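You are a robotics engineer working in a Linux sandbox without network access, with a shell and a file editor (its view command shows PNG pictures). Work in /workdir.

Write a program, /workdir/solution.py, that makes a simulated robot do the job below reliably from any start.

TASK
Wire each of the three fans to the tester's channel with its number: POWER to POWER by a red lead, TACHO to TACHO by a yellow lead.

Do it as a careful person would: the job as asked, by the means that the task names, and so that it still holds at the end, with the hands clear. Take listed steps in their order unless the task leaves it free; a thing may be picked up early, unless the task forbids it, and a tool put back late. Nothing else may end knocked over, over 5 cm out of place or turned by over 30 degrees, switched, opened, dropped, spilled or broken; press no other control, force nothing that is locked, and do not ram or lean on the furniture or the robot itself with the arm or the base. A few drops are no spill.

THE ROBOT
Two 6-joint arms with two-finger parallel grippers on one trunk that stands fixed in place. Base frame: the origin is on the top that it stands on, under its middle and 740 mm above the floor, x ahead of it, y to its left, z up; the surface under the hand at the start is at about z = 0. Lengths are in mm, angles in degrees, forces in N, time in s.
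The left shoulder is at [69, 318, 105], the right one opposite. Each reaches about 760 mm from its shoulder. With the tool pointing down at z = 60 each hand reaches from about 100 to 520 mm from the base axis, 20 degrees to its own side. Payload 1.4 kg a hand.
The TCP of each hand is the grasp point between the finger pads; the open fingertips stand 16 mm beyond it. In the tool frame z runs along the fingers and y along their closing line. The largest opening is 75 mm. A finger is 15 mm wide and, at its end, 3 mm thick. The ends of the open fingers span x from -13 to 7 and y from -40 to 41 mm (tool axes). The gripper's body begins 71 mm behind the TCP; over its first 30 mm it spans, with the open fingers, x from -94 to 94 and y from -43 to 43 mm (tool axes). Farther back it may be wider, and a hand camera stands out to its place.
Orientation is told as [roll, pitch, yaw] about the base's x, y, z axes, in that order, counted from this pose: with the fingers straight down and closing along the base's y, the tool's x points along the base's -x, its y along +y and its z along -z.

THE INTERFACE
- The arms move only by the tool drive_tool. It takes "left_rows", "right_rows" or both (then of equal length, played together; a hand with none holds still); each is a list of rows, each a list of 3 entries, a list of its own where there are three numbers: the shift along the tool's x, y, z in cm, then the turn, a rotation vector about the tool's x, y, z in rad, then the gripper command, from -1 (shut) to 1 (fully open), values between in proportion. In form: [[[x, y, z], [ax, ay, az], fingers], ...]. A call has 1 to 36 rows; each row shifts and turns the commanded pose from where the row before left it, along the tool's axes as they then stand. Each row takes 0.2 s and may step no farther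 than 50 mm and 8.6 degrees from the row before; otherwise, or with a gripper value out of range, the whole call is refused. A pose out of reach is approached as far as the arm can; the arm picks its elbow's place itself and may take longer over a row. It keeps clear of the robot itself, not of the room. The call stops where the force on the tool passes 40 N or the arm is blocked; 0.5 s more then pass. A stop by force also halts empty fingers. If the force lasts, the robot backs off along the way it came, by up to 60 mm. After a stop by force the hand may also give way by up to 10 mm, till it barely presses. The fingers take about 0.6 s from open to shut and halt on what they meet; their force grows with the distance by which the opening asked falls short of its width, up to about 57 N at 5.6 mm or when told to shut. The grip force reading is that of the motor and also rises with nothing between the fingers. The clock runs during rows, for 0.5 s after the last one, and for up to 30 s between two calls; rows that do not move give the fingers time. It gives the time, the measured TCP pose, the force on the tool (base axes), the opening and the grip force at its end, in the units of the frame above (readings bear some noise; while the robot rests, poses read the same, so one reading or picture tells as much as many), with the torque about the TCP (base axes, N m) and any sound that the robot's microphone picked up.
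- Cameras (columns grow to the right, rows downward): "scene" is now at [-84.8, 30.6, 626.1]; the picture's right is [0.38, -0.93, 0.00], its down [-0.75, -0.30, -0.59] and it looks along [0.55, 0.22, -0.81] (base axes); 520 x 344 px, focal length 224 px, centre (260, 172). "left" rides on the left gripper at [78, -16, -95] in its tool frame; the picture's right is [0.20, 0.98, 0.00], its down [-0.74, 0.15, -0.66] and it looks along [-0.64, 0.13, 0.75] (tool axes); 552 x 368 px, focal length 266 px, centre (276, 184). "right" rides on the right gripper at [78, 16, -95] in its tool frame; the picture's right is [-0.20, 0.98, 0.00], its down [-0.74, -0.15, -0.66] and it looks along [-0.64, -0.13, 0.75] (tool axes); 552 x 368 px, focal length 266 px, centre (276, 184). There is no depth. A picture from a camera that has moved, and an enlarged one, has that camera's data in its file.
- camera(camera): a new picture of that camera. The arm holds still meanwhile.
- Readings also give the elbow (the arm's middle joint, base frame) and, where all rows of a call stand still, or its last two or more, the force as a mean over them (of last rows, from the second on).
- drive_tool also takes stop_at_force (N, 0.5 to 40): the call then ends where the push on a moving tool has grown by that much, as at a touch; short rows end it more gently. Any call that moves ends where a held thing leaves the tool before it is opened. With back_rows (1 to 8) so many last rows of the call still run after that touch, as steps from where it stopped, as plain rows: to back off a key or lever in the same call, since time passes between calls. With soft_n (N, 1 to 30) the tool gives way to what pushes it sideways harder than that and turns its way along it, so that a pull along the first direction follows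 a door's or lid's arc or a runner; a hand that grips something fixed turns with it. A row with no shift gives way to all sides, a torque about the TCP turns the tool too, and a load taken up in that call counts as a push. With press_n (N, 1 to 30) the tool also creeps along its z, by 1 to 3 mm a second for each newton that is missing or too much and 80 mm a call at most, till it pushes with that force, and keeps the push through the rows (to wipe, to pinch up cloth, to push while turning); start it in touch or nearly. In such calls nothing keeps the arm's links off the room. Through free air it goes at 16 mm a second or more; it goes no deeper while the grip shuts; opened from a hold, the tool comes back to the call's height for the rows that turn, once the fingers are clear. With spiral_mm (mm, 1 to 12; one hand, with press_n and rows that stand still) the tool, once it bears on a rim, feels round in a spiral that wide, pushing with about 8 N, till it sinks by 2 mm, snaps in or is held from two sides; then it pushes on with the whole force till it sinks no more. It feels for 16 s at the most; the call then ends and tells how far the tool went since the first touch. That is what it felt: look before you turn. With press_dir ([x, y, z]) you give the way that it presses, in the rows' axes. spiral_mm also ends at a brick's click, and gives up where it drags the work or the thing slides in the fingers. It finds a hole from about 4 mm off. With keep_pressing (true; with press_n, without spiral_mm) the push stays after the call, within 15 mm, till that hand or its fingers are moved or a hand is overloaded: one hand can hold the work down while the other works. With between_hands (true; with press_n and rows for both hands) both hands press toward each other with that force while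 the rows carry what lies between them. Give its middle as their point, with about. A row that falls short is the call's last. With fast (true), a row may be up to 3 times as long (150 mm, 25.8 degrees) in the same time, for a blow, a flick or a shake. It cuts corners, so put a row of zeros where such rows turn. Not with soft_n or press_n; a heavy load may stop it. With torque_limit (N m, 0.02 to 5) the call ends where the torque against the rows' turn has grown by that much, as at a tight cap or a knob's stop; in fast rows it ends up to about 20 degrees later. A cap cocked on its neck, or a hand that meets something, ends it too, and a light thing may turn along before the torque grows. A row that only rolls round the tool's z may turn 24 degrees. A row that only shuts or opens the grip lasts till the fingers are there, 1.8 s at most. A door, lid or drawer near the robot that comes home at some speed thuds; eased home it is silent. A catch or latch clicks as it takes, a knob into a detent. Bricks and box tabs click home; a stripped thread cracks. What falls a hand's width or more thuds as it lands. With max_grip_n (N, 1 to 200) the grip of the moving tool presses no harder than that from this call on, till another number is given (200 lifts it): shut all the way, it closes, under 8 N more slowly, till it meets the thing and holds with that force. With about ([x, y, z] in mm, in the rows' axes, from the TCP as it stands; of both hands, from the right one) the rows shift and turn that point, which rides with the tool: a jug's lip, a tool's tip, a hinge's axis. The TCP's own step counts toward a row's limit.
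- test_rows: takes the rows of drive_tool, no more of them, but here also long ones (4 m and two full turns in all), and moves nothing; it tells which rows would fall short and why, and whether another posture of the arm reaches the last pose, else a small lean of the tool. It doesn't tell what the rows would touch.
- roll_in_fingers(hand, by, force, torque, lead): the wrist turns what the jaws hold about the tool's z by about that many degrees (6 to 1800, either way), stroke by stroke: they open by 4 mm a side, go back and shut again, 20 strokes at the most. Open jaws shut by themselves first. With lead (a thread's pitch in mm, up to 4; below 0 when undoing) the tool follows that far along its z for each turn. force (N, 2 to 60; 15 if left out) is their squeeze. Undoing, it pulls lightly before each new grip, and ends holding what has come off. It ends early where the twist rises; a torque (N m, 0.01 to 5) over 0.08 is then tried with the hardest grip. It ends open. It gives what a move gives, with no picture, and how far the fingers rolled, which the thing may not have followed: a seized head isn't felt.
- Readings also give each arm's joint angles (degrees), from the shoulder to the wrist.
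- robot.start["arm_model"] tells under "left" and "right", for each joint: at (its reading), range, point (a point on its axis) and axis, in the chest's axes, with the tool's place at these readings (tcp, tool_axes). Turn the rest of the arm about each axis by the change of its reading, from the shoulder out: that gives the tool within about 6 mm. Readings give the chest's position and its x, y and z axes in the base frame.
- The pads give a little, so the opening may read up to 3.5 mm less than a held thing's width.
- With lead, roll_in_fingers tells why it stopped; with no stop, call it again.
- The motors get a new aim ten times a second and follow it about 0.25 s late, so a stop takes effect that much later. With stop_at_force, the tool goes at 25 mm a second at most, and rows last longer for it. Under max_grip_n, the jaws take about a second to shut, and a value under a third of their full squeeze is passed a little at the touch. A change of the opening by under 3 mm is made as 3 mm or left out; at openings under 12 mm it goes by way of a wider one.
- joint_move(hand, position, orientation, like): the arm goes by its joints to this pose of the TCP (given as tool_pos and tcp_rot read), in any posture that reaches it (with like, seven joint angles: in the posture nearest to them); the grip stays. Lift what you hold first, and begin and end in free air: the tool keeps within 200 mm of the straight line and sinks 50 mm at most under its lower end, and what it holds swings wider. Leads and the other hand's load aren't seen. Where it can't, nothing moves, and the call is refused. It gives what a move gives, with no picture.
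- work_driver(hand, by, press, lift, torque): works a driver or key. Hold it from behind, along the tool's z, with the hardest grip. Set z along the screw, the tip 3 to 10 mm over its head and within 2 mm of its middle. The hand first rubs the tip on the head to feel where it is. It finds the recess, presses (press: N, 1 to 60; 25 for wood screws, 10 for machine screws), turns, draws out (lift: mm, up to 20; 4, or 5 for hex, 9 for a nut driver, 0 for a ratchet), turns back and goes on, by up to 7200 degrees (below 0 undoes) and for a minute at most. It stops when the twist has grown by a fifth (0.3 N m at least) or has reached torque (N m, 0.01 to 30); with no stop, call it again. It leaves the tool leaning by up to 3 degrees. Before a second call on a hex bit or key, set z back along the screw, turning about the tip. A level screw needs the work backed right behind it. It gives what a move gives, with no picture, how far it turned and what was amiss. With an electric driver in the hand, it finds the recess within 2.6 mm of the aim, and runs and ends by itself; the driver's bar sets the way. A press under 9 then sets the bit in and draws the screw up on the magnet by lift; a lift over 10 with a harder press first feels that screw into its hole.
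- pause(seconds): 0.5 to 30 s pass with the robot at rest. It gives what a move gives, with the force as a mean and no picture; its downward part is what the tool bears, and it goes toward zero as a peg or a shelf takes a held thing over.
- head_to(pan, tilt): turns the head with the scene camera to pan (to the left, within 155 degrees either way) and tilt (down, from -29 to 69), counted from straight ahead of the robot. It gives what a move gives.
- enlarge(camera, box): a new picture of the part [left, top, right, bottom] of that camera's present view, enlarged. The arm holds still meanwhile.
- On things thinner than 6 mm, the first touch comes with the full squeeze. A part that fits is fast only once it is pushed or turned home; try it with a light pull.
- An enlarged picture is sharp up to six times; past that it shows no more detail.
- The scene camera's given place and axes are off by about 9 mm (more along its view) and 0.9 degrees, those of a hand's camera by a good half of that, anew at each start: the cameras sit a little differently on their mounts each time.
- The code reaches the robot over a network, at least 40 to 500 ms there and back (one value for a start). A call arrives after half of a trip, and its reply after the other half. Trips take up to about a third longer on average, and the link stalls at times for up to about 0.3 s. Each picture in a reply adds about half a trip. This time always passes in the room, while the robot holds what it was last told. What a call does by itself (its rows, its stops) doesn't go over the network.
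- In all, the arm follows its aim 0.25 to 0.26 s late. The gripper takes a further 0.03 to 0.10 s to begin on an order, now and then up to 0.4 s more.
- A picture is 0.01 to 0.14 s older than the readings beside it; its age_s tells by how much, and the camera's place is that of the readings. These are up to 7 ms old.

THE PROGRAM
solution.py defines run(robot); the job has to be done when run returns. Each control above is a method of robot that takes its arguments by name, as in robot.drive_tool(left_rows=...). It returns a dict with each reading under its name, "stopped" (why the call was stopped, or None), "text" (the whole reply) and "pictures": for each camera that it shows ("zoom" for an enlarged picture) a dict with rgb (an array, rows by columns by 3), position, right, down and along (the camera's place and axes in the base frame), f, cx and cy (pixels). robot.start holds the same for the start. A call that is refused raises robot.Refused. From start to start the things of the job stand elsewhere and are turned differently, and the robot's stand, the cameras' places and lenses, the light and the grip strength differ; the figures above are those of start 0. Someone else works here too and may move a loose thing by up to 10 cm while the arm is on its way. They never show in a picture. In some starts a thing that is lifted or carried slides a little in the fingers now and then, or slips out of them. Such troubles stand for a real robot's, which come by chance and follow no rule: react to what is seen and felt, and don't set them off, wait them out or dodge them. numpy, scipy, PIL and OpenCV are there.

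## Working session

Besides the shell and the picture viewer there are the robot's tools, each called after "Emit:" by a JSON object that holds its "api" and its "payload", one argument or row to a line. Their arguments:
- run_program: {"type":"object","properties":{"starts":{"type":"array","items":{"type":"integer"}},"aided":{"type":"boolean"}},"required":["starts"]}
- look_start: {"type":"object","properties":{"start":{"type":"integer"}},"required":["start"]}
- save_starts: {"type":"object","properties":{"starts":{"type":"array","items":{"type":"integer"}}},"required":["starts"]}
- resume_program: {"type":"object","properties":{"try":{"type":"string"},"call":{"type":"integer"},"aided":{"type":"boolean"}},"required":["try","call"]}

Start 0 reads:
clock: 0.0
left_tool_pos: [190.5, 630.5, 108.4]
left_tcp_rot: [1.2, -0.6, 0.2]
left_wrist_force: [0.2, 0.1, 0.1]
left_ft_torque: [0.03, -0.03, 0.02]
left_width: 74.9
left_grip_force: 0.0
left_joint angles: [-62.2, 21.3, 0.0, 82.9, 74.5, 90.0, -62.0]
left_elbow: [114.0, 403.0, 350.9]
right_tool_pos: [399.5, -296.3, 116.8]
right_tcp_rot: [0.3, 1.5, 0.0]
right_wrist_force: [0.6, 0.6, -0.7]
right_ft_torque: [0.01, -0.03, 0.02]
right_width: 74.9
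right_grip_force: 0.2
right_joint angles: [0.4, 26.5, 0.0, 73.9, 81.0, 89.7, 0.4]
right_elbow: [198.0, -299.0, 341.1]
chest position: [-0.1, 0.0, 105.0]
chest axes: [[1.0, 0.0, 0.0], [0.0, 1.0, 0.0], [0.0, 0.0, 1.0]]
head pan, tilt: [22.1, 53.6]
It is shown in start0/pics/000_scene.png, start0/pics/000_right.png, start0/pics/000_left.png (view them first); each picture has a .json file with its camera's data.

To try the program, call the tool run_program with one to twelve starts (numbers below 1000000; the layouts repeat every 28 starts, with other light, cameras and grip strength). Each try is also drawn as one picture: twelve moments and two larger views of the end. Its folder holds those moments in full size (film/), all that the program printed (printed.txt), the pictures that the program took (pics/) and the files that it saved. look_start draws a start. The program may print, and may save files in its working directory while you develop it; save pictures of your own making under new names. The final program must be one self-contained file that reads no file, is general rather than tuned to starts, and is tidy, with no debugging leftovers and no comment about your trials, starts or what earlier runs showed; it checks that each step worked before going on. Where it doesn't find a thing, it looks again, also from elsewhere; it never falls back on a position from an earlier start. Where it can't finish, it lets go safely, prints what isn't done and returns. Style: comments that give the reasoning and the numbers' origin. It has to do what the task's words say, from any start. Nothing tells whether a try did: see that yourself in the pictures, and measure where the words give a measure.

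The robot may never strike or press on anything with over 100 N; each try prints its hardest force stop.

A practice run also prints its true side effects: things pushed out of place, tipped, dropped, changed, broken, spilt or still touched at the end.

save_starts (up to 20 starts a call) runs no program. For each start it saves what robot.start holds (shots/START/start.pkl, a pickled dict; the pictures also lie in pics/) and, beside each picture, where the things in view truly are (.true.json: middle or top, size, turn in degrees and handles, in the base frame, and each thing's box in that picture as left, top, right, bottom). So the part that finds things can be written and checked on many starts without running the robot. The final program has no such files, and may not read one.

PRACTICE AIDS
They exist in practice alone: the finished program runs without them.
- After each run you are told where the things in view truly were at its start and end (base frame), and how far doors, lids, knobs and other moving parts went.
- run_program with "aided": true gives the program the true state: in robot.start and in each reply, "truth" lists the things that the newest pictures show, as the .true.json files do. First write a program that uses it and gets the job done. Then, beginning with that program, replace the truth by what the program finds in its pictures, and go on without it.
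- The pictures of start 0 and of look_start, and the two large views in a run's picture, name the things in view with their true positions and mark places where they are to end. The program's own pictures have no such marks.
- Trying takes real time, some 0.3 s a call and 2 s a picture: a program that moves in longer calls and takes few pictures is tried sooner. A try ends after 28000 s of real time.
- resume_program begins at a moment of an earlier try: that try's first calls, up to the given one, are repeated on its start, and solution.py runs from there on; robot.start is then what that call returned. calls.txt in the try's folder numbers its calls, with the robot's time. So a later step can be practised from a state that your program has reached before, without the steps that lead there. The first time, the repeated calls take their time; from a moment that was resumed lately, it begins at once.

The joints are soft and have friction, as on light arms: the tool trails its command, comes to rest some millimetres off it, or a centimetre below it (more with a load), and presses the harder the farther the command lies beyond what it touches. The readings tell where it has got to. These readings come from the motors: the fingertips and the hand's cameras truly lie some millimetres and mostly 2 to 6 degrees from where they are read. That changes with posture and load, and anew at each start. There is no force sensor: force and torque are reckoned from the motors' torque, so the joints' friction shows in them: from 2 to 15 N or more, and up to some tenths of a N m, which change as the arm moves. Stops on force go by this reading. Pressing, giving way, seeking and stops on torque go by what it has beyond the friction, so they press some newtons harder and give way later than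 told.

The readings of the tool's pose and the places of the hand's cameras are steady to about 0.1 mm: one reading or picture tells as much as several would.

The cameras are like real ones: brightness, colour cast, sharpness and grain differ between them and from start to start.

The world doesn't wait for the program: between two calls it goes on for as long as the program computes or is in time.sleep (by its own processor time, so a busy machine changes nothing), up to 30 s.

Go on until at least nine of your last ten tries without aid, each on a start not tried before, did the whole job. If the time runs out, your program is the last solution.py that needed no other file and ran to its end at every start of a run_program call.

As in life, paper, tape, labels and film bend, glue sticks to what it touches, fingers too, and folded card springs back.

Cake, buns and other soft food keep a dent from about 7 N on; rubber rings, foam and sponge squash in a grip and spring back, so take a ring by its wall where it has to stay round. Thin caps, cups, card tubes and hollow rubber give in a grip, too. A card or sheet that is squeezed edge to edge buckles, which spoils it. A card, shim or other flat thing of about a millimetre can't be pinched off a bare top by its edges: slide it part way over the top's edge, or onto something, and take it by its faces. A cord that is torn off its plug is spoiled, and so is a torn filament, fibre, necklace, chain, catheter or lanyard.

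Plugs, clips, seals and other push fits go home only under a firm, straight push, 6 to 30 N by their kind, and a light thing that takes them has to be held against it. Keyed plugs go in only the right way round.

```bash
cd /workdir; ls -laR . | head -50; cat start0/pics/*.json; nproc; free -g; python3 -c "import cv2, scipy, numpy; print(cv2.__version__, scipy.__version__, numpy.__version__)"; python3 --version; pip list 2>/dev/null
```

```text
.:
total 16
drwxr-xr-x  4 agent agent 4096 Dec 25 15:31 .
drwxr-xr-x 22 root  root  4096 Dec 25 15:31 ..
drwxr-xr-x  2 agent agent 4096 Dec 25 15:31 pics
drwxr-xr-x  3 agent agent 4096 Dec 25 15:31 start0

./pics:
total 8
drwxr-xr-x 2 agent agent 4096 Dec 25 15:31 .
drwxr-xr-x 4 agent agent 4096 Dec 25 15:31 ..

./start0:
total 12
drwxr-xr-x 3 agent agent 4096 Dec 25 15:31 .
drwxr-xr-x 4 agent agent 4096 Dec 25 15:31 ..
drwxr-xr-x 2 agent agent 4096 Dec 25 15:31 pics

./start0/pics:
total 808
drwxr-xr-x 2 agent agent   4096 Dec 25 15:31 .
drwxr-xr-x 3 agent agent   4096 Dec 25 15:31 ..
-rw-r--r-- 1 agent agent    195 Jan  1  1970 000_left.json
-rw-r--r-- 1 agent agent 273439 Jan  1  1970 000_left.png
-rw-r--r-- 1 agent agent    197 Jan  1  1970 000_right.json
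-rw-r--r-- 1 agent agent 226664 Jan  1  1970 000_right.png
-rw-r--r-- 1 agent agent    193 Jan  1  1970 000_scene.json
-rw-r--r-- 1 agent agent 299929 Jan  1  1970 000_scene.png
{"position": [111.5, 612.6, 202.2], "right": [-0.2076, 0.9781, 0.0179], "down": [0.7307, 0.1428, 0.6676], "along": [0.6504, 0.1517, -0.7443], "f": 266.3, "cx": 276.0, "cy": 184.0, "age_s": 0.025}{"position": [324.3, -280.5, 215.3], "right": [0.202, 0.9794, -0.0008], "down": [0.7552, -0.1553, 0.6369], "along": [0.6236, -0.1292, -0.7709], "f": 266.3, "cx": 276.0, "cy": 184.0, "age_s": 0.042}{"position": [-84.8, 30.6, 626.1], "right": [0.3764, -0.9264, 0.0], "down": [-0.7459, -0.3031, -0.5932], "along": [0.5495, 0.2233, -0.8051], "f": 224.0, "cx": 260.0, "cy": 172.0, "age_s": 0.05}2
               total        used        free      shared  buff/cache   available
Mem:               3           0           3           0           0           3
Swap:              0           0           0
4.12.0 1.16.1 2.3.5
Python 3.13.15
```

View /workdir/start0/pics/000_scene.png

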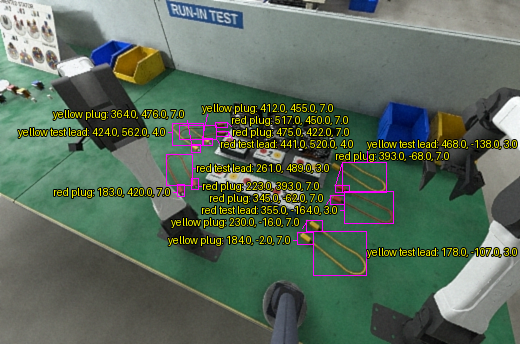

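View /workdir/start0/pics/000_right.png

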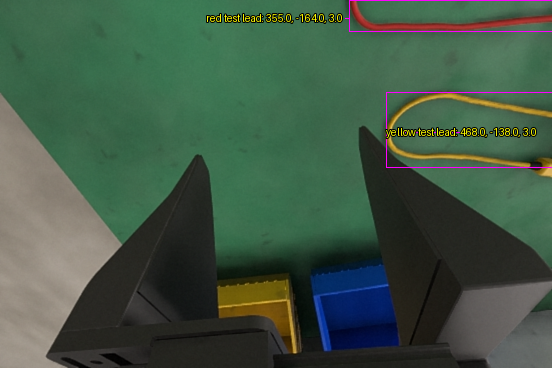

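View /workdir/start0/pics/000_left.png

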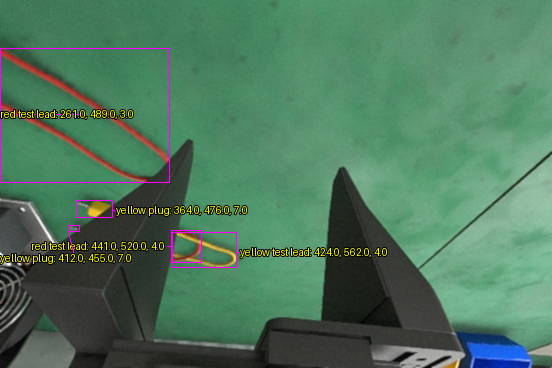

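Emit:
{"api": "save_starts", "payload": {
  "starts": [0,1,2,3,4,5,6,7,8,9,10,11,12,13]
}}

```text
shots/0: start.pkl, pics/000_scene.true.json, pics/000_right.true.json, pics/000_left.true.json
shots/1: start.pkl, pics/000_scene.true.json, pics/000_right.true.json, pics/000_left.true.json
shots/2: start.pkl, pics/000_scene.true.json, pics/000_right.true.json, pics/000_left.true.json
shots/3: start.pkl, pics/000_scene.true.json, pics/000_right.true.json, pics/000_left.true.json
shots/4: start.pkl, pics/000_scene.true.json, pics/000_right.true.json, pics/000_left.true.json
shots/5: start.pkl, pics/000_scene.true.json, pics/000_right.true.json, pics/000_left.true.json
shots/6: start.pkl, pics/000_scene.true.json, pics/000_right.true.json, pics/000_left.true.json
shots/7: start.pkl, pics/000_scene.true.json, pics/000_right.true.json, pics/000_left.true.json
shots/8: start.pkl, pics/000_scene.true.json, pics/000_right.true.json, pics/000_left.true.json
shots/9: start.pkl, pics/000_scene.true.json, pics/000_right.true.json, pics/000_left.true.json
shots/10: start.pkl, pics/000_scene.true.json, pics/000_right.true.json, pics/000_left.true.json
shots/11: start.pkl, pics/000_scene.true.json, pics/000_right.true.json, pics/000_left.true.json
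shots/12: start.pkl, pics/000_scene.true.json, pics/000_right.true.json, pics/000_left.true.json
shots/13: start.pkl, pics/000_scene.true.json, pics/000_right.true.json, pics/000_left.true.json
```

```bash
cd /workdir; ls -R shots/0; cat shots/0/pics/000_scene.true.json; echo; python3 -c "
import pickle
d=pickle.load(open('shots/0/start.pkl','rb'))
for k,v in d.items():
    if k=='pictures':
        for c,p in v.items(): print(c,{a:(b if a!='rgb' else b.shape) for a,b in p.items()})
    else: print(k,':',v)
"
```

```text
shots/0:
pics
start.pkl

shots/0/pics:
000_left.json
000_left.png
000_left.true.json
000_right.json
000_right.png
000_right.true.json
000_scene.json
000_scene.png
000_scene.true.json
{"time_s": 0.0, "things": [{"name": "red test lead", "centre": [261.0, 489.0, 3.0], "corners": [[235.0, 411.0, 7.0], [310.0, 528.0, 2.0], [283.0, 550.0, 2.0], [196.0, 438.0, 7.0]], "top_z": 7.0, "box": [166, 154, 192, 185]}, {"name": "red plug", "centre": [183.0, 420.0, 7.0], "size": [14.0, 14.0, 48.0], "yaw": -115.0, "tilt": 90, "foot_top_z": [0.0, 14.0], "box": [177, 184, 184, 196]}, {"name": "red plug", "centre": [223.0, 393.0, 7.0], "size": [14.0, 14.0, 48.0], "yaw": -114.0, "tilt": 90, "foot_top_z": [0.0, 14.0], "box": [191, 178, 198, 189]}, {"name": "red test lead", "centre": [355.0, -164.0, 3.0], "corners": [[362.0, -229.0, 2.0], [390.0, -90.0, 7.0], [342.0, -83.0, 7.0], [329.0, -222.0, 2.0]], "top_z": 7.0, "box": [344, 191, 393, 223]}, {"name": "red plug", "centre": [345.0, -62.0, 7.0], "size": [14.0, 14.0, 48.0], "yaw": -94.0, "tilt": 90, "foot_top_z": [0.0, 14.0], "box": [330, 195, 344, 204]}, {"name": "red plug", "centre": [393.0, -68.0, 7.0], "size": [14.0, 14.0, 48.0], "yaw": -81.0, "tilt": 90, "foot_top_z": [0.0, 14.0], "box": [335, 185, 349, 192]}, {"name":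 "red test lead", "centre": [441.0, 520.0, 4.0], "corners": [[463.0, 441.0, 7.0], [505.0, 467.0, 7.0], [424.0, 581.0, 4.0], [393.0, 565.0, 2.0]], "top_z": 7.0, "box": [179, 125, 216, 139]}, {"name": "red plug", "centre": [475.0, 422.0, 7.0], "size": [14.0, 14.0, 48.0], "yaw": -154.0, "tilt": 90, "foot_top_z": [0.0, 14.0], "box": [216, 131, 228, 136]}, {"name": "red plug", "centre": [517.0, 450.0, 7.0], "size": [14.0, 14.0, 48.0], "yaw": -96.0, "tilt": 90, "foot_top_z": [0.0, 14.0], "box": [215, 122, 227, 127]}, {"name": "yellow test lead", "centre": [178.0, -107.0, 3.0], "corners": [[178.0, -170.0, 2.0], [223.0, -39.0, 7.0], [177.0, -25.0, 7.0], [144.0, -157.0, 2.0]], "top_z": 7.0, "box": [313, 231, 366, 275]}, {"name": "yellow plug", "centre": [184.0, -2.0, 7.0], "size": [14.0, 14.0, 52.0], "yaw": -105.0, "tilt": 90, "foot_top_z": [0.0, 14.0], "box": [297, 232, 313, 244]}, {"name": "yellow plug", "centre": [230.0, -16.0, 7.0], "size": [14.0, 14.0, 52.0], "yaw": -113.0, "tilt": 90, "foot_top_z": [0.0, 14.0], "box": [306, 220, 322, 231]}, {"name": "yellow test lead", "centre": [424.0, 562.0, 4.0], "corners": [[420.0, 477.0, 7.0], [462.0, 613.0, 2.0], [428.0, 628.0, 4.0], [372.0, 499.0, 8.0]], "top_z": 8.0, "box": [172, 123, 203, 145]}, {"name": "yellow plug", "centre": [364.0, 476.0, 7.0], "size": [14.0, 14.0, 52.0], "yaw": -108.0, "tilt": 89, "foot_top_z": [0.0, 15.0], "box": [191, 144, 200, 152]}, {"name": "yellow plug", "centre": [412.0, 455.0, 7.0], "size": [14.0, 14.0, 52.0], "yaw": -38.0, "tilt": 90, "foot_top_z": [0.0, 14.0], "box": [202, 138, 212, 145]}, {"name": "yellow test lead", "centre": [468.0, -138.0, 3.0], "corners": [[467.0, -201.0, 2.0], [515.0, -70.0, 7.0], [470.0, -55.0, 7.0], [434.0, -188.0, 2.0]], "top_z": 7.0, "box": [342, 162, 386, 192]}]}
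stopped : None
text : clock: 0.0
left_tool_pos: [190.5, 630.5, 108.4]
left_tcp_rot: [1.2, -0.6, 0.2]
left_wrist_force: [0.2, 0.1, 0.1]
left_ft_torque: [0.03, -0.03, 0.02]
left_width: 74.9
left_grip_force: 0.0
left_joint angles: [-62.2, 21.3, 0.0, 82.9, 74.5, 90.0, -62.0]
left_elbow: [114.0, 403.0, 350.9]
right_tool_pos: [399.5, -296.3, 116.8]
right_tcp_rot: [0.3, 1.5, 0.0]
right_wrist_force: [0.6, 0.6, -0.7]
right_ft_torque: [0.01, -0.03, 0.02]
right_width: 74.9
right_grip_force: 0.2
right_joint angles: [0.4, 26.5, 0.0, 73.9, 81.0, 89.7, 0.4]
right_elbow: [198.0, -299.0, 341.1]
chest position: [-0.1, 0.0, 105.0]
chest axes: [[1.0, 0.0, 0.0], [0.0, 1.0, 0.0], [0.0, 0.0, 1.0]]
head pan, tilt: [22.1, 53.6]
clock : 0.0
left_tool_pos : [190.5, 630.5, 108.4]
left_tcp_rot : [1.2, -0.6, 0.2]
left_wrist_force : [0.2, 0.1, 0.1]
left_ft_torque : [0.03, -0.03, 0.02]
left_width : 74.9
left_grip_force : 0.0
left_joint angles : [-62.2, 21.3, 0.0, 82.9, 74.5, 90.0, -62.0]
left_elbow : [114.0, 403.0, 350.9]
right_tool_pos : [399.5, -296.3, 116.8]
right_tcp_rot : [0.3, 1.5, 0.0]
right_wrist_force : [0.6, 0.6, -0.7]
right_ft_torque : [0.01, -0.03, 0.02]
right_width : 74.9
right_grip_force : 0.2
right_joint angles : [0.4, 26.5, 0.0, 73.9, 81.0, 89.7, 0.4]
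right_elbow : [198.0, -299.0, 341.1]
chest position : [-0.1, 0.0, 105.0]
chest axes : [[1.0, 0.0, 0.0], [0.0, 1.0, 0.0], [0.0, 0.0, 1.0]]
head pan, tilt : [22.1, 53.6]
scene {'position': array([-84.8,  30.6, 626.1]), 'right': array([ 0.3764, -0.9264,  0.    ]), 'down': array([-0.7459, -0.3031, -0.5932]), 'along': array([ 0.5495,  0.2233, -0.8051]), 'f': 224.0, 'cx': 260.0, 'cy': 172.0, 'age_s': 0.05, 'rgb': (344, 520, 3)}
right {'position': array([ 324.3, -280.5,  215.3]), 'right': array([ 2.020e-01,  9.794e-01, -8.000e-04]), 'down': array([ 0.7552, -0.1553,  0.6369]), 'along': array([ 0.6236, -0.1292, -0.7709]), 'f': 266.3, 'cx': 276.0, 'cy': 184.0, 'age_s': 0.042, 'rgb': (368, 552, 3)}
left {'position': array([111.5, 612.6, 202.2]), 'right': array([-0.2076,  0.9781,  0.0179]), 'down': array([0.7307, 0.1428, 0.6676]), 'along': array([ 0.6504,  0.1517, -0.7443]), 'f': 266.3, 'cx': 276.0, 'cy': 184.0, 'age_s': 0.025, 'rgb': (368, 552, 3)}
arm_model : {'left': {'at': [-62.19, 21.33, 0.0, 82.85, 74.48, 89.99, -62.0], 'range': [[-148.0, 173.0], [-88.0, 118.0], [0.0, 0.0], [2.0, 175.0], [-88.0, 88.0], [2.0, 178.0], [-118.0, 118.0]], 'point': [[60.0, 300.0, -40.9], [69.4, 317.7, 0.0], [69.4, 317.7, 0.0], [114.2, 402.6, 245.9], [231.8, 625.7, 244.1], [251.0, 662.2, 171.0], [233.0, 628.0, 134.8]], 'axis': [[0.0, 0.0, -1.0], [-0.8845, 0.4665, 0.0], [0.0, 0.0, 0.0], [-0.8845, 0.4665, 0.0], [-0.8845, 0.4665, 0.0], [0.4664, 0.8843, 0.0234], [-0.011, -0.0206, 0.9997]], 'slides': [False, False, False, False, False, False, False], 'tcp': [190.4, 630.5, 3.4], 'tool_axes': [[-0.9999, -0.0033, -0.0111], [-0.0036, 0.9998, 0.0206], [0.011, 0.0206, -0.9997]]}, 'right': {'at': [0.42, 26.54, 0.0, 73.89, 81.03, 89.73, 0.42], 'range': [[-148.0, 173.0], [-88.0, 118.0], [0.0, 0.0], [2.0, 175.0], [-88.0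, 88.0], [2.0, 178.0], [-118.0, 118.0]], 'point': [[60.0, -300.0, -40.9], [80.0, -299.8, 0.0], [80.0, -299.8, 0.0], [198.0, -299.0, 236.2], [449.8, -297.1, 250.9], [487.4, -296.9, 175.9], [447.0, -297.0, 141.6]], 'axis': [[0.0, 0.0, 1.0], [-0.0073, 1.0, 0.0], [0.0, 0.0, 0.0], [-0.0073, 1.0, 0.0], [-0.0073, 1.0, 0.0], [-0.9997, -0.0073, 0.0254], [-0.0255, 0.0046, -0.9997]], 'slides': [False, False, False, False, False, False, False], 'tcp': [399.7, -296.4, 11.8], 'tool_axes': [[-0.9997, 0.0001, 0.0255], [0.0002, 1.0, 0.0045], [-0.0255, 0.0046, -0.9997]]}}
```

```bash
cd /workdir; mkdir -p view; python3 -c "
from PIL import Image
ims=[Image.open(f'shots/{i}/pics/000_scene.png') for i in range(14)]
for k in range(0,12,6):
    W=Image.new('RGB',(520*3,344*2))
    for i in range(6): W.paste(ims[k+i],((i%3)*520,(i//3)*344))
    W.save(f'view/m{k}.png')
ims[0].resize((1560,1032),Image.LANCZOS).save('view/s0.png')
"
```

```text
(no output)
```

View /workdir/view/s0.png

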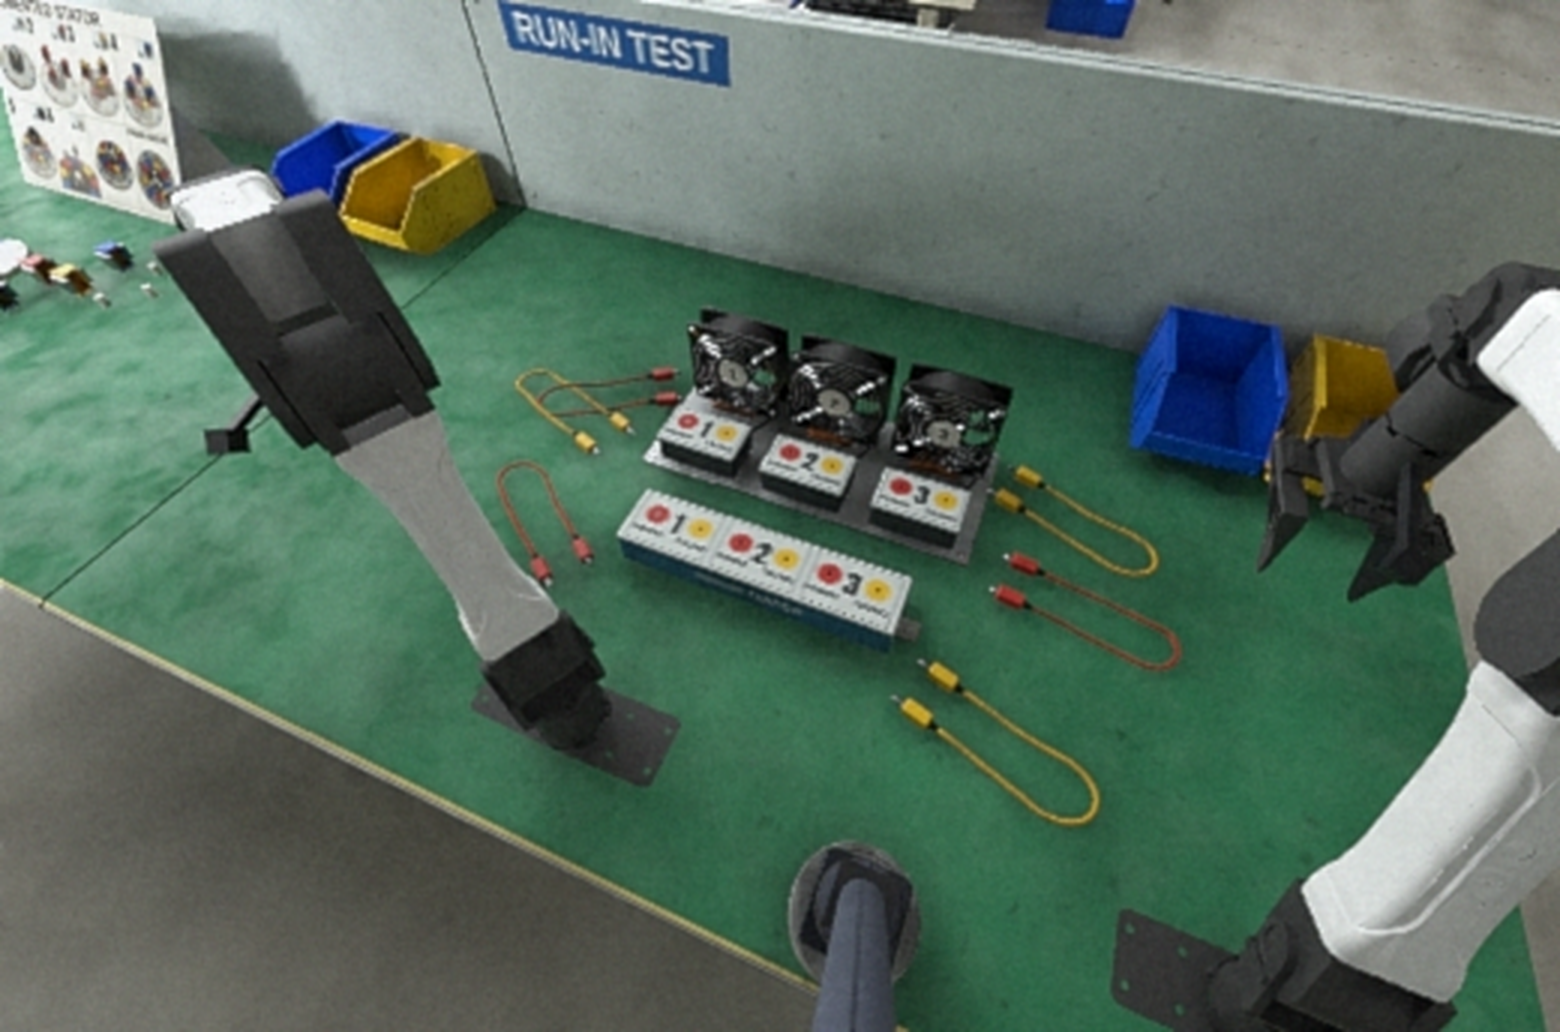

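View /workdir/view/m0.png

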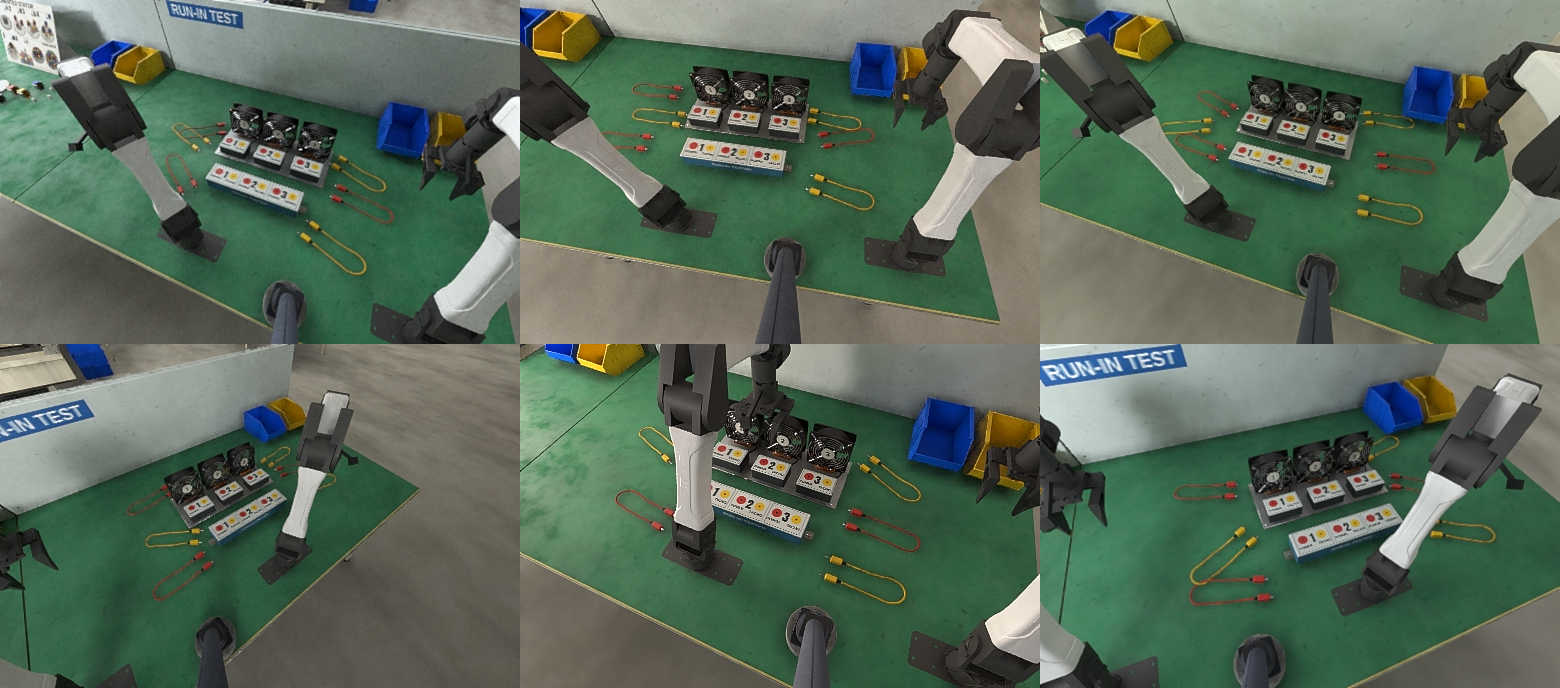

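View /workdir/view/m6.png

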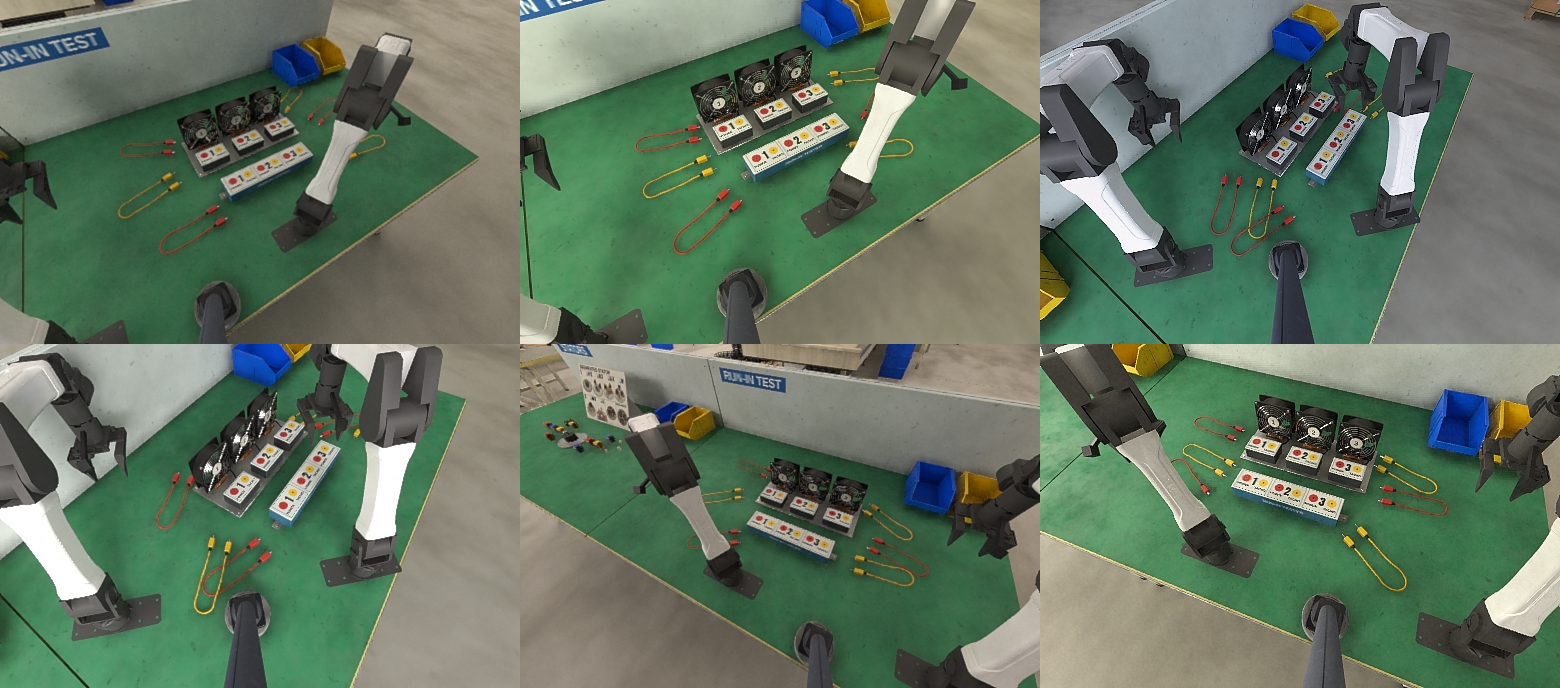

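Emit:
{"api": "save_starts", "payload": {
  "starts": [14,15,16,17,18,19,20,21,22,23,24,25,26,27]
}}

```text
shots/14: start.pkl, pics/000_scene.true.json, pics/000_right.true.json, pics/000_left.true.json
shots/15: start.pkl, pics/000_scene.true.json, pics/000_right.true.json, pics/000_left.true.json
shots/16: start.pkl, pics/000_scene.true.json, pics/000_right.true.json, pics/000_left.true.json
shots/17: start.pkl, pics/000_scene.true.json, pics/000_right.true.json, pics/000_left.true.json
shots/18: start.pkl, pics/000_scene.true.json, pics/000_right.true.json, pics/000_left.true.json
shots/19: start.pkl, pics/000_scene.true.json, pics/000_right.true.json, pics/000_left.true.json
shots/20: start.pkl, pics/000_scene.true.json, pics/000_right.true.json, pics/000_left.true.json
shots/21: start.pkl, pics/000_scene.true.json, pics/000_right.true.json, pics/000_left.true.json
shots/22: start.pkl, pics/000_scene.true.json, pics/000_right.true.json, pics/000_left.true.json
shots/23: start.pkl, pics/000_scene.true.json, pics/000_right.true.json, pics/000_left.true.json
shots/24: start.pkl, pics/000_scene.true.json, pics/000_right.true.json, pics/000_left.true.json
shots/25: start.pkl, pics/000_scene.true.json, pics/000_right.true.json, pics/000_left.true.json
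shots/26: start.pkl, pics/000_scene.true.json, pics/000_right.true.json, pics/000_left.true.json
shots/27: start.pkl, pics/000_scene.true.json, pics/000_right.true.json, pics/000_left.true.json
```

```bash
cd /workdir; python3 -c "
import json,pickle
for i in range(14):
    d=pickle.load(open(f'shots/{i}/start.pkl','rb'))
    t=json.load(open(f'shots/{i}/pics/000_scene.true.json'))
    print('==',i,d['left_tool_pos'],d['left_tcp_rot'],d['right_tool_pos'],d['right_tcp_rot'],d['head pan, tilt'],d['chest position'], d['pictures']['scene']['position'], d['pictures']['scene']['f'],d['pictures']['left']['f'])
    if i<3:
      for th in t['things']:
        print('  ',th['name'],th['centre'],th.get('yaw'),th.get('size'))
    print(set(th['name'] for th in t['things']))
"
```

```text
== 0 [190.5, 630.5, 108.4] [1.2, -0.6, 0.2] [399.5, -296.3, 116.8] [0.3, 1.5, 0.0] [22.1, 53.6] [-0.1, 0.0, 105.0] [-84.8  30.6 626.1] 224.0 266.3
   red test lead [261.0, 489.0, 3.0] None None
   red plug [183.0, 420.0, 7.0] -115.0 [14.0, 14.0, 48.0]
   red plug [223.0, 393.0, 7.0] -114.0 [14.0, 14.0, 48.0]
   red test lead [355.0, -164.0, 3.0] None None
   red plug [345.0, -62.0, 7.0] -94.0 [14.0, 14.0, 48.0]
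   red plug [393.0, -68.0, 7.0] -81.0 [14.0, 14.0, 48.0]
   red test lead [441.0, 520.0, 4.0] None None
   red plug [475.0, 422.0, 7.0] -154.0 [14.0, 14.0, 48.0]
   red plug [517.0, 450.0, 7.0] -96.0 [14.0, 14.0, 48.0]
   yellow test lead [178.0, -107.0, 3.0] None None
   yellow plug [184.0, -2.0, 7.0] -105.0 [14.0, 14.0, 52.0]
   yellow plug [230.0, -16.0, 7.0] -113.0 [14.0, 14.0, 52.0]
   yellow test lead [424.0, 562.0, 4.0] None None
   yellow plug [364.0, 476.0, 7.0] -108.0 [14.0, 14.0, 52.0]
   yellow plug [412.0, 455.0, 7.0] -38.0 [14.0, 14.0, 52.0]
   yellow test lead [468.0, -138.0, 3.0] None None
{'red test lead', 'red plug', 'yellow plug', 'yellow test lead'}
== 1 [188.2, 630.9, 111.0] [1.3, 0.1, 0.2] [398.7, -296.5, 119.2] [0.4, 1.8, 0.0] [8.5, 60.7] [-0.2, 0.0, 105.1] [-88.7  10.6 616.6] 231.2 266.3
   red test lead [283.0, 603.0, 3.0] None None
   red plug [263.0, 501.0, 7.0] -77.0 [14.0, 14.0, 48.0]
   red plug [311.0, 503.0, 7.0] -77.0 [14.0, 14.0, 48.0]
   red test lead [428.0, -173.0, 3.0] None None
   red plug [371.0, -88.0, 7.0] -71.0 [14.0, 14.0, 48.0]
   red plug [416.0, -71.0, 7.0] -31.0 [14.0, 14.0, 48.0]
   red test lead [523.0, 589.0, 3.0] None None
   red plug [498.0, 488.0, 7.0] -80.0 [14.0, 14.0, 48.0]
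   red plug [546.0, 488.0, 7.0] -80.0 [14.0, 14.0, 48.0]
   yellow test lead [205.0, -162.0, 3.0] None None
   yellow plug [202.0, -57.0, 7.0] -100.0 [14.0, 14.0, 52.0]
   yellow plug [249.0, -67.0, 7.0] -107.0 [14.0, 14.0, 52.0]
   yellow test lead [404.0, 528.0, 3.0] None None
   yellow plug [376.0, 426.0, 7.0] -87.0 [14.0, 14.0, 52.0]
   yellow plug [424.0, 424.0, 7.0] 88.0 [14.0, 14.0, 52.0]
   yellow test lead [486.0, -129.0, 3.0] None None
{'red test lead', 'red plug', 'yellow plug', 'yellow test lead'}
== 2 [189.3, 630.7, 110.2] [1.2, -0.2, 0.2] [399.1, -296.9, 119.0] [0.2, 1.5, -0.1] [18.0, 58.6] [0.2, 0.1, 105.0] [-88.7  23.2 619.3] 227.2 266.3
   red test lead [278.0, 516.0, 3.0] None None
   red plug [242.0, 419.0, 7.0] -87.0 [14.0, 14.0, 48.0]
   red plug [290.0, 413.0, 7.0] -86.0 [14.0, 14.0, 48.0]
   red test lead [418.0, -211.0, 3.0] None None
   red plug [376.0, -117.0, 7.0] -75.0 [14.0, 14.0, 48.0]
   red plug [424.0, -108.0, 7.0] -62.0 [14.0, 14.0, 48.0]
   red test lead [491.0, 561.0, 3.0] None None
   red plug [435.0, 474.0, 7.0] -99.0 [14.0, 14.0, 48.0]
   red plug [480.0, 458.0, 7.0] -98.0 [14.0, 14.0, 48.0]
   yellow test lead [235.0, -179.0, 3.0] None None
   yellow plug [201.0, -79.0, 7.0] -82.0 [14.0, 14.0, 52.0]
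   yellow plug [248.0, -74.0, 7.0] -90.0 [14.0, 14.0, 52.0]
   yellow test lead [327.0, 603.0, 3.0] None None
   yellow plug [340.0, 498.0, 7.0] -64.0 [14.0, 14.0, 52.0]
   yellow plug [385.0, 514.0, 7.0] -79.0 [14.0, 14.0, 52.0]
   yellow test lead [597.0, -138.0, 3.0] None None
{'red test lead', 'red plug', 'yellow plug', 'yellow test lead'}
== 3 [397.5, 296.2, 103.5] [-0.5, 1.0, -0.1] [188.5, -629.8, 119.2] [-1.2, -0.1, -0.1] [-37.9, 53.3] [-0.1, 0.0, 105.0] [-95.7 -50.1 626.5] 201.5 266.3
{'red test lead', 'red plug', 'yellow plug', 'yellow test lead'}
== 4 [398.4, 296.4, 105.5] [-0.3, 0.8, 0.0] [399.5, -296.6, 116.0] [0.3, 1.6, 0.1] [22.7, 59.3] [0.1, 0.0, 105.0] [-91.7  28.5 618.4] 266.2 266.3
{'yellow test lead', 'yellow run-in bench bin', 'yellow plug', 'red test lead', 'red plug'}
== 5 [398.4, 296.6, 112.2] [-0.3, 0.8, 0.1] [189.0, -630.0, 117.8] [-1.1, -0.2, -0.2] [-21.2, 53.9] [-0.1, -0.1, 105.0] [-84.7 -29.1 625.7] 265.3 266.3
{'red test lead', 'red plug', 'yellow plug', 'yellow test lead'}
== 6 [397.2, 296.3, 111.9] [-0.4, 1.1, 0.0] [187.9, -630.3, 118.0] [-1.2, 0.1, -0.2] [-31.1, 54.3] [-0.0, -0.0, 105.1] [-91.2 -41.5 625.2] 228.9 266.3
{'red test lead', 'red plug', 'yellow plug', 'yellow test lead'}
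== 7 [396.3, 296.3, 112.3] [-0.3, 1.3, 0.0] [188.9, -629.8, 117.5] [-1.0, -0.2, -0.3] [-29.8, 59.0] [-0.1, 0.0, 105.0] [-95.5 -37.  618.8] 264.4 266.3
{'red test lead', 'red plug', 'yellow plug', 'yellow test lead'}
== 8 [397.0, 296.1, 110.9] [-0.4, 1.2, 0.0] [398.5, -296.4, 118.0] [0.2, 1.7, -0.8] [-12.1, 59.3] [-0.1, 0.0, 105.0] [-87.6 -15.6 618.4] 218.9 266.3
{'red test lead', 'red plug', 'yellow plug', 'yellow test lead'}
== 9 [400.1, 296.4, 108.9] [-0.3, 0.6, -0.1] [399.5, -296.5, 119.2] [0.3, 1.5, -0.1] [-12.1, 60.4] [0.1, -0.1, 105.0] [-89.1 -15.2 617. ] 248.9 266.3
{'red test lead', 'red plug', 'yellow plug', 'yellow test lead'}
== 10 [188.5, 630.8, 117.3] [1.3, 0.0, 0.2] [395.4, -296.5, 125.3] [0.3, 2.2, -0.1] [27.7, 52.9] [-0.0, -0.2, 105.1] [-87.4  38.  627. ] 197.5 266.3
{'red test lead', 'red plug', 'yellow plug', 'yellow test lead'}
== 11 [187.7, 628.9, 91.8] [0.9, 0.3, 0.0] [399.3, -296.8, 118.6] [0.3, 1.5, 0.0] [19.5, 60.5] [0.1, 0.0, 105.0] [-91.7  24.1 616.9] 251.3 266.3
{'red test lead', 'red plug', 'yellow plug', 'yellow test lead'}
== 12 [187.3, 631.7, 110.9] [1.6, 0.4, 0.2] [399.4, -296.4, 118.9] [0.3, 1.6, 0.0] [3.9, 45.9] [0.0, -0.1, 105.1] [-69.3   6.1 636.2] 198.6 266.3
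{'red test lead', 'red plug', 'yellow plug', 'yellow test lead'}
== 13 [396.1, 296.5, 112.8] [-0.3, 1.4, 0.1] [398.7, -296.5, 119.0] [0.4, 1.7, 0.1] [13.1, 62.3] [0.0, 0.0, 105.0] [-91.9  15.8 614.6] 210.2 266.3
{'yellow test lead', 'yellow plug', 'red test lead', 'red plug', 'blue run-in bench bin'}
```

Emit:
{"api": "look_start", "payload": {
  "start": 4
}}

```text
clock: 0.0
left_tool_pos: [398.4, 296.4, 105.5]
left_tcp_rot: [-0.3, 0.8, 0.0]
left_wrist_force: [0.4, -0.1, -0.3]
left_ft_torque: [-0.02, -0.03, -0.02]
left_width: 75.0
left_grip_force: 0.1
left_joint angles: [0.4, 25.5, 0.0, 77.9, 77.4, 89.7, 0.4]
left_elbow: [193.0, 298.9, 342.9]
right_tool_pos: [399.5, -296.6, 116.0]
right_tcp_rot: [0.3, 1.6, 0.1]
right_wrist_force: [0.0, -0.7, -0.2]
right_ft_torque: [0.03, -0.05, -0.03]
right_width: 75.0
right_grip_force: 0.0
right_joint angles: [0.4, 26.6, 0.0, 74.0, 81.0, 89.7, 0.3]
right_elbow: [198.0, -299.3, 340.9]
chest position: [0.1, 0.0, 105.0]
chest axes: [[1.0, 0.0, 0.0], [0.0, 1.0, 0.0], [0.0, 0.0, 1.0]]
head pan, tilt: [22.7, 59.3]
pictures: runs/003_start4/pics/000_scene.png, runs/003_start4/pics/000_right.png, runs/003_start4/pics/000_left.png
```

```bash
cd /workdir; python3 -c "
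from PIL import Image
ims=[Image.open(f'shots/{i}/pics/000_scene.png') for i in range(28)]
for k in (12,20):
    W=Image.new('RGB',(520*3,344*3))
    for i in range(8): W.paste(ims[k+i],((i%3)*520,(i//3)*344))
    W.save(f'view/m{k}.png')
"
cat > /workdir/topdown_truth.py <<'E'
import json,pickle,numpy as np,cv2
from PIL import Image
tiles=[]
for i in range(28):
    d=pickle.load(open(f'shots/{i}/start.pkl','rb'))
    p=d['pictures']['scene']
    S=0.35
    X=np.arange(800,-150,-1/S); Y=np.arange(850,-850,-1/S)
    XX,YY=np.meshgrid(X,Y,indexing='ij')
    P=np.stack([XX,YY,np.zeros_like(XX)+10],-1)-p['position']
    z=P@p['along']
    u=p['cx']+p['f']*(P@p['right'])/z; v=p['cy']+p['f']*(P@p['down'])/z
    im=cv2.remap(p['rgb'],u.astype('f4'),v.astype('f4'),cv2.INTER_CUBIC)
    for sy in (300,-300):
        cv2.circle(im,(int((850-sy)*S),int((800-60)*S)),4,(255,0,255),-1)
    cv2.putText(im,str(i),(5,20),0,0.7,(255,255,255),2)
    tiles.append(im)
for k in range(0,28,12):
    t=tiles[k:k+12]
    while len(t)%3: t.append(t[0]*0)
    Image.fromarray(np.vstack([np.hstack(t[j:j+3]) for j in range(0,len(t),3)])).save(f'view/td{k}.png')
E
python3 topdown_truth.py
```

```text
(no output)
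```

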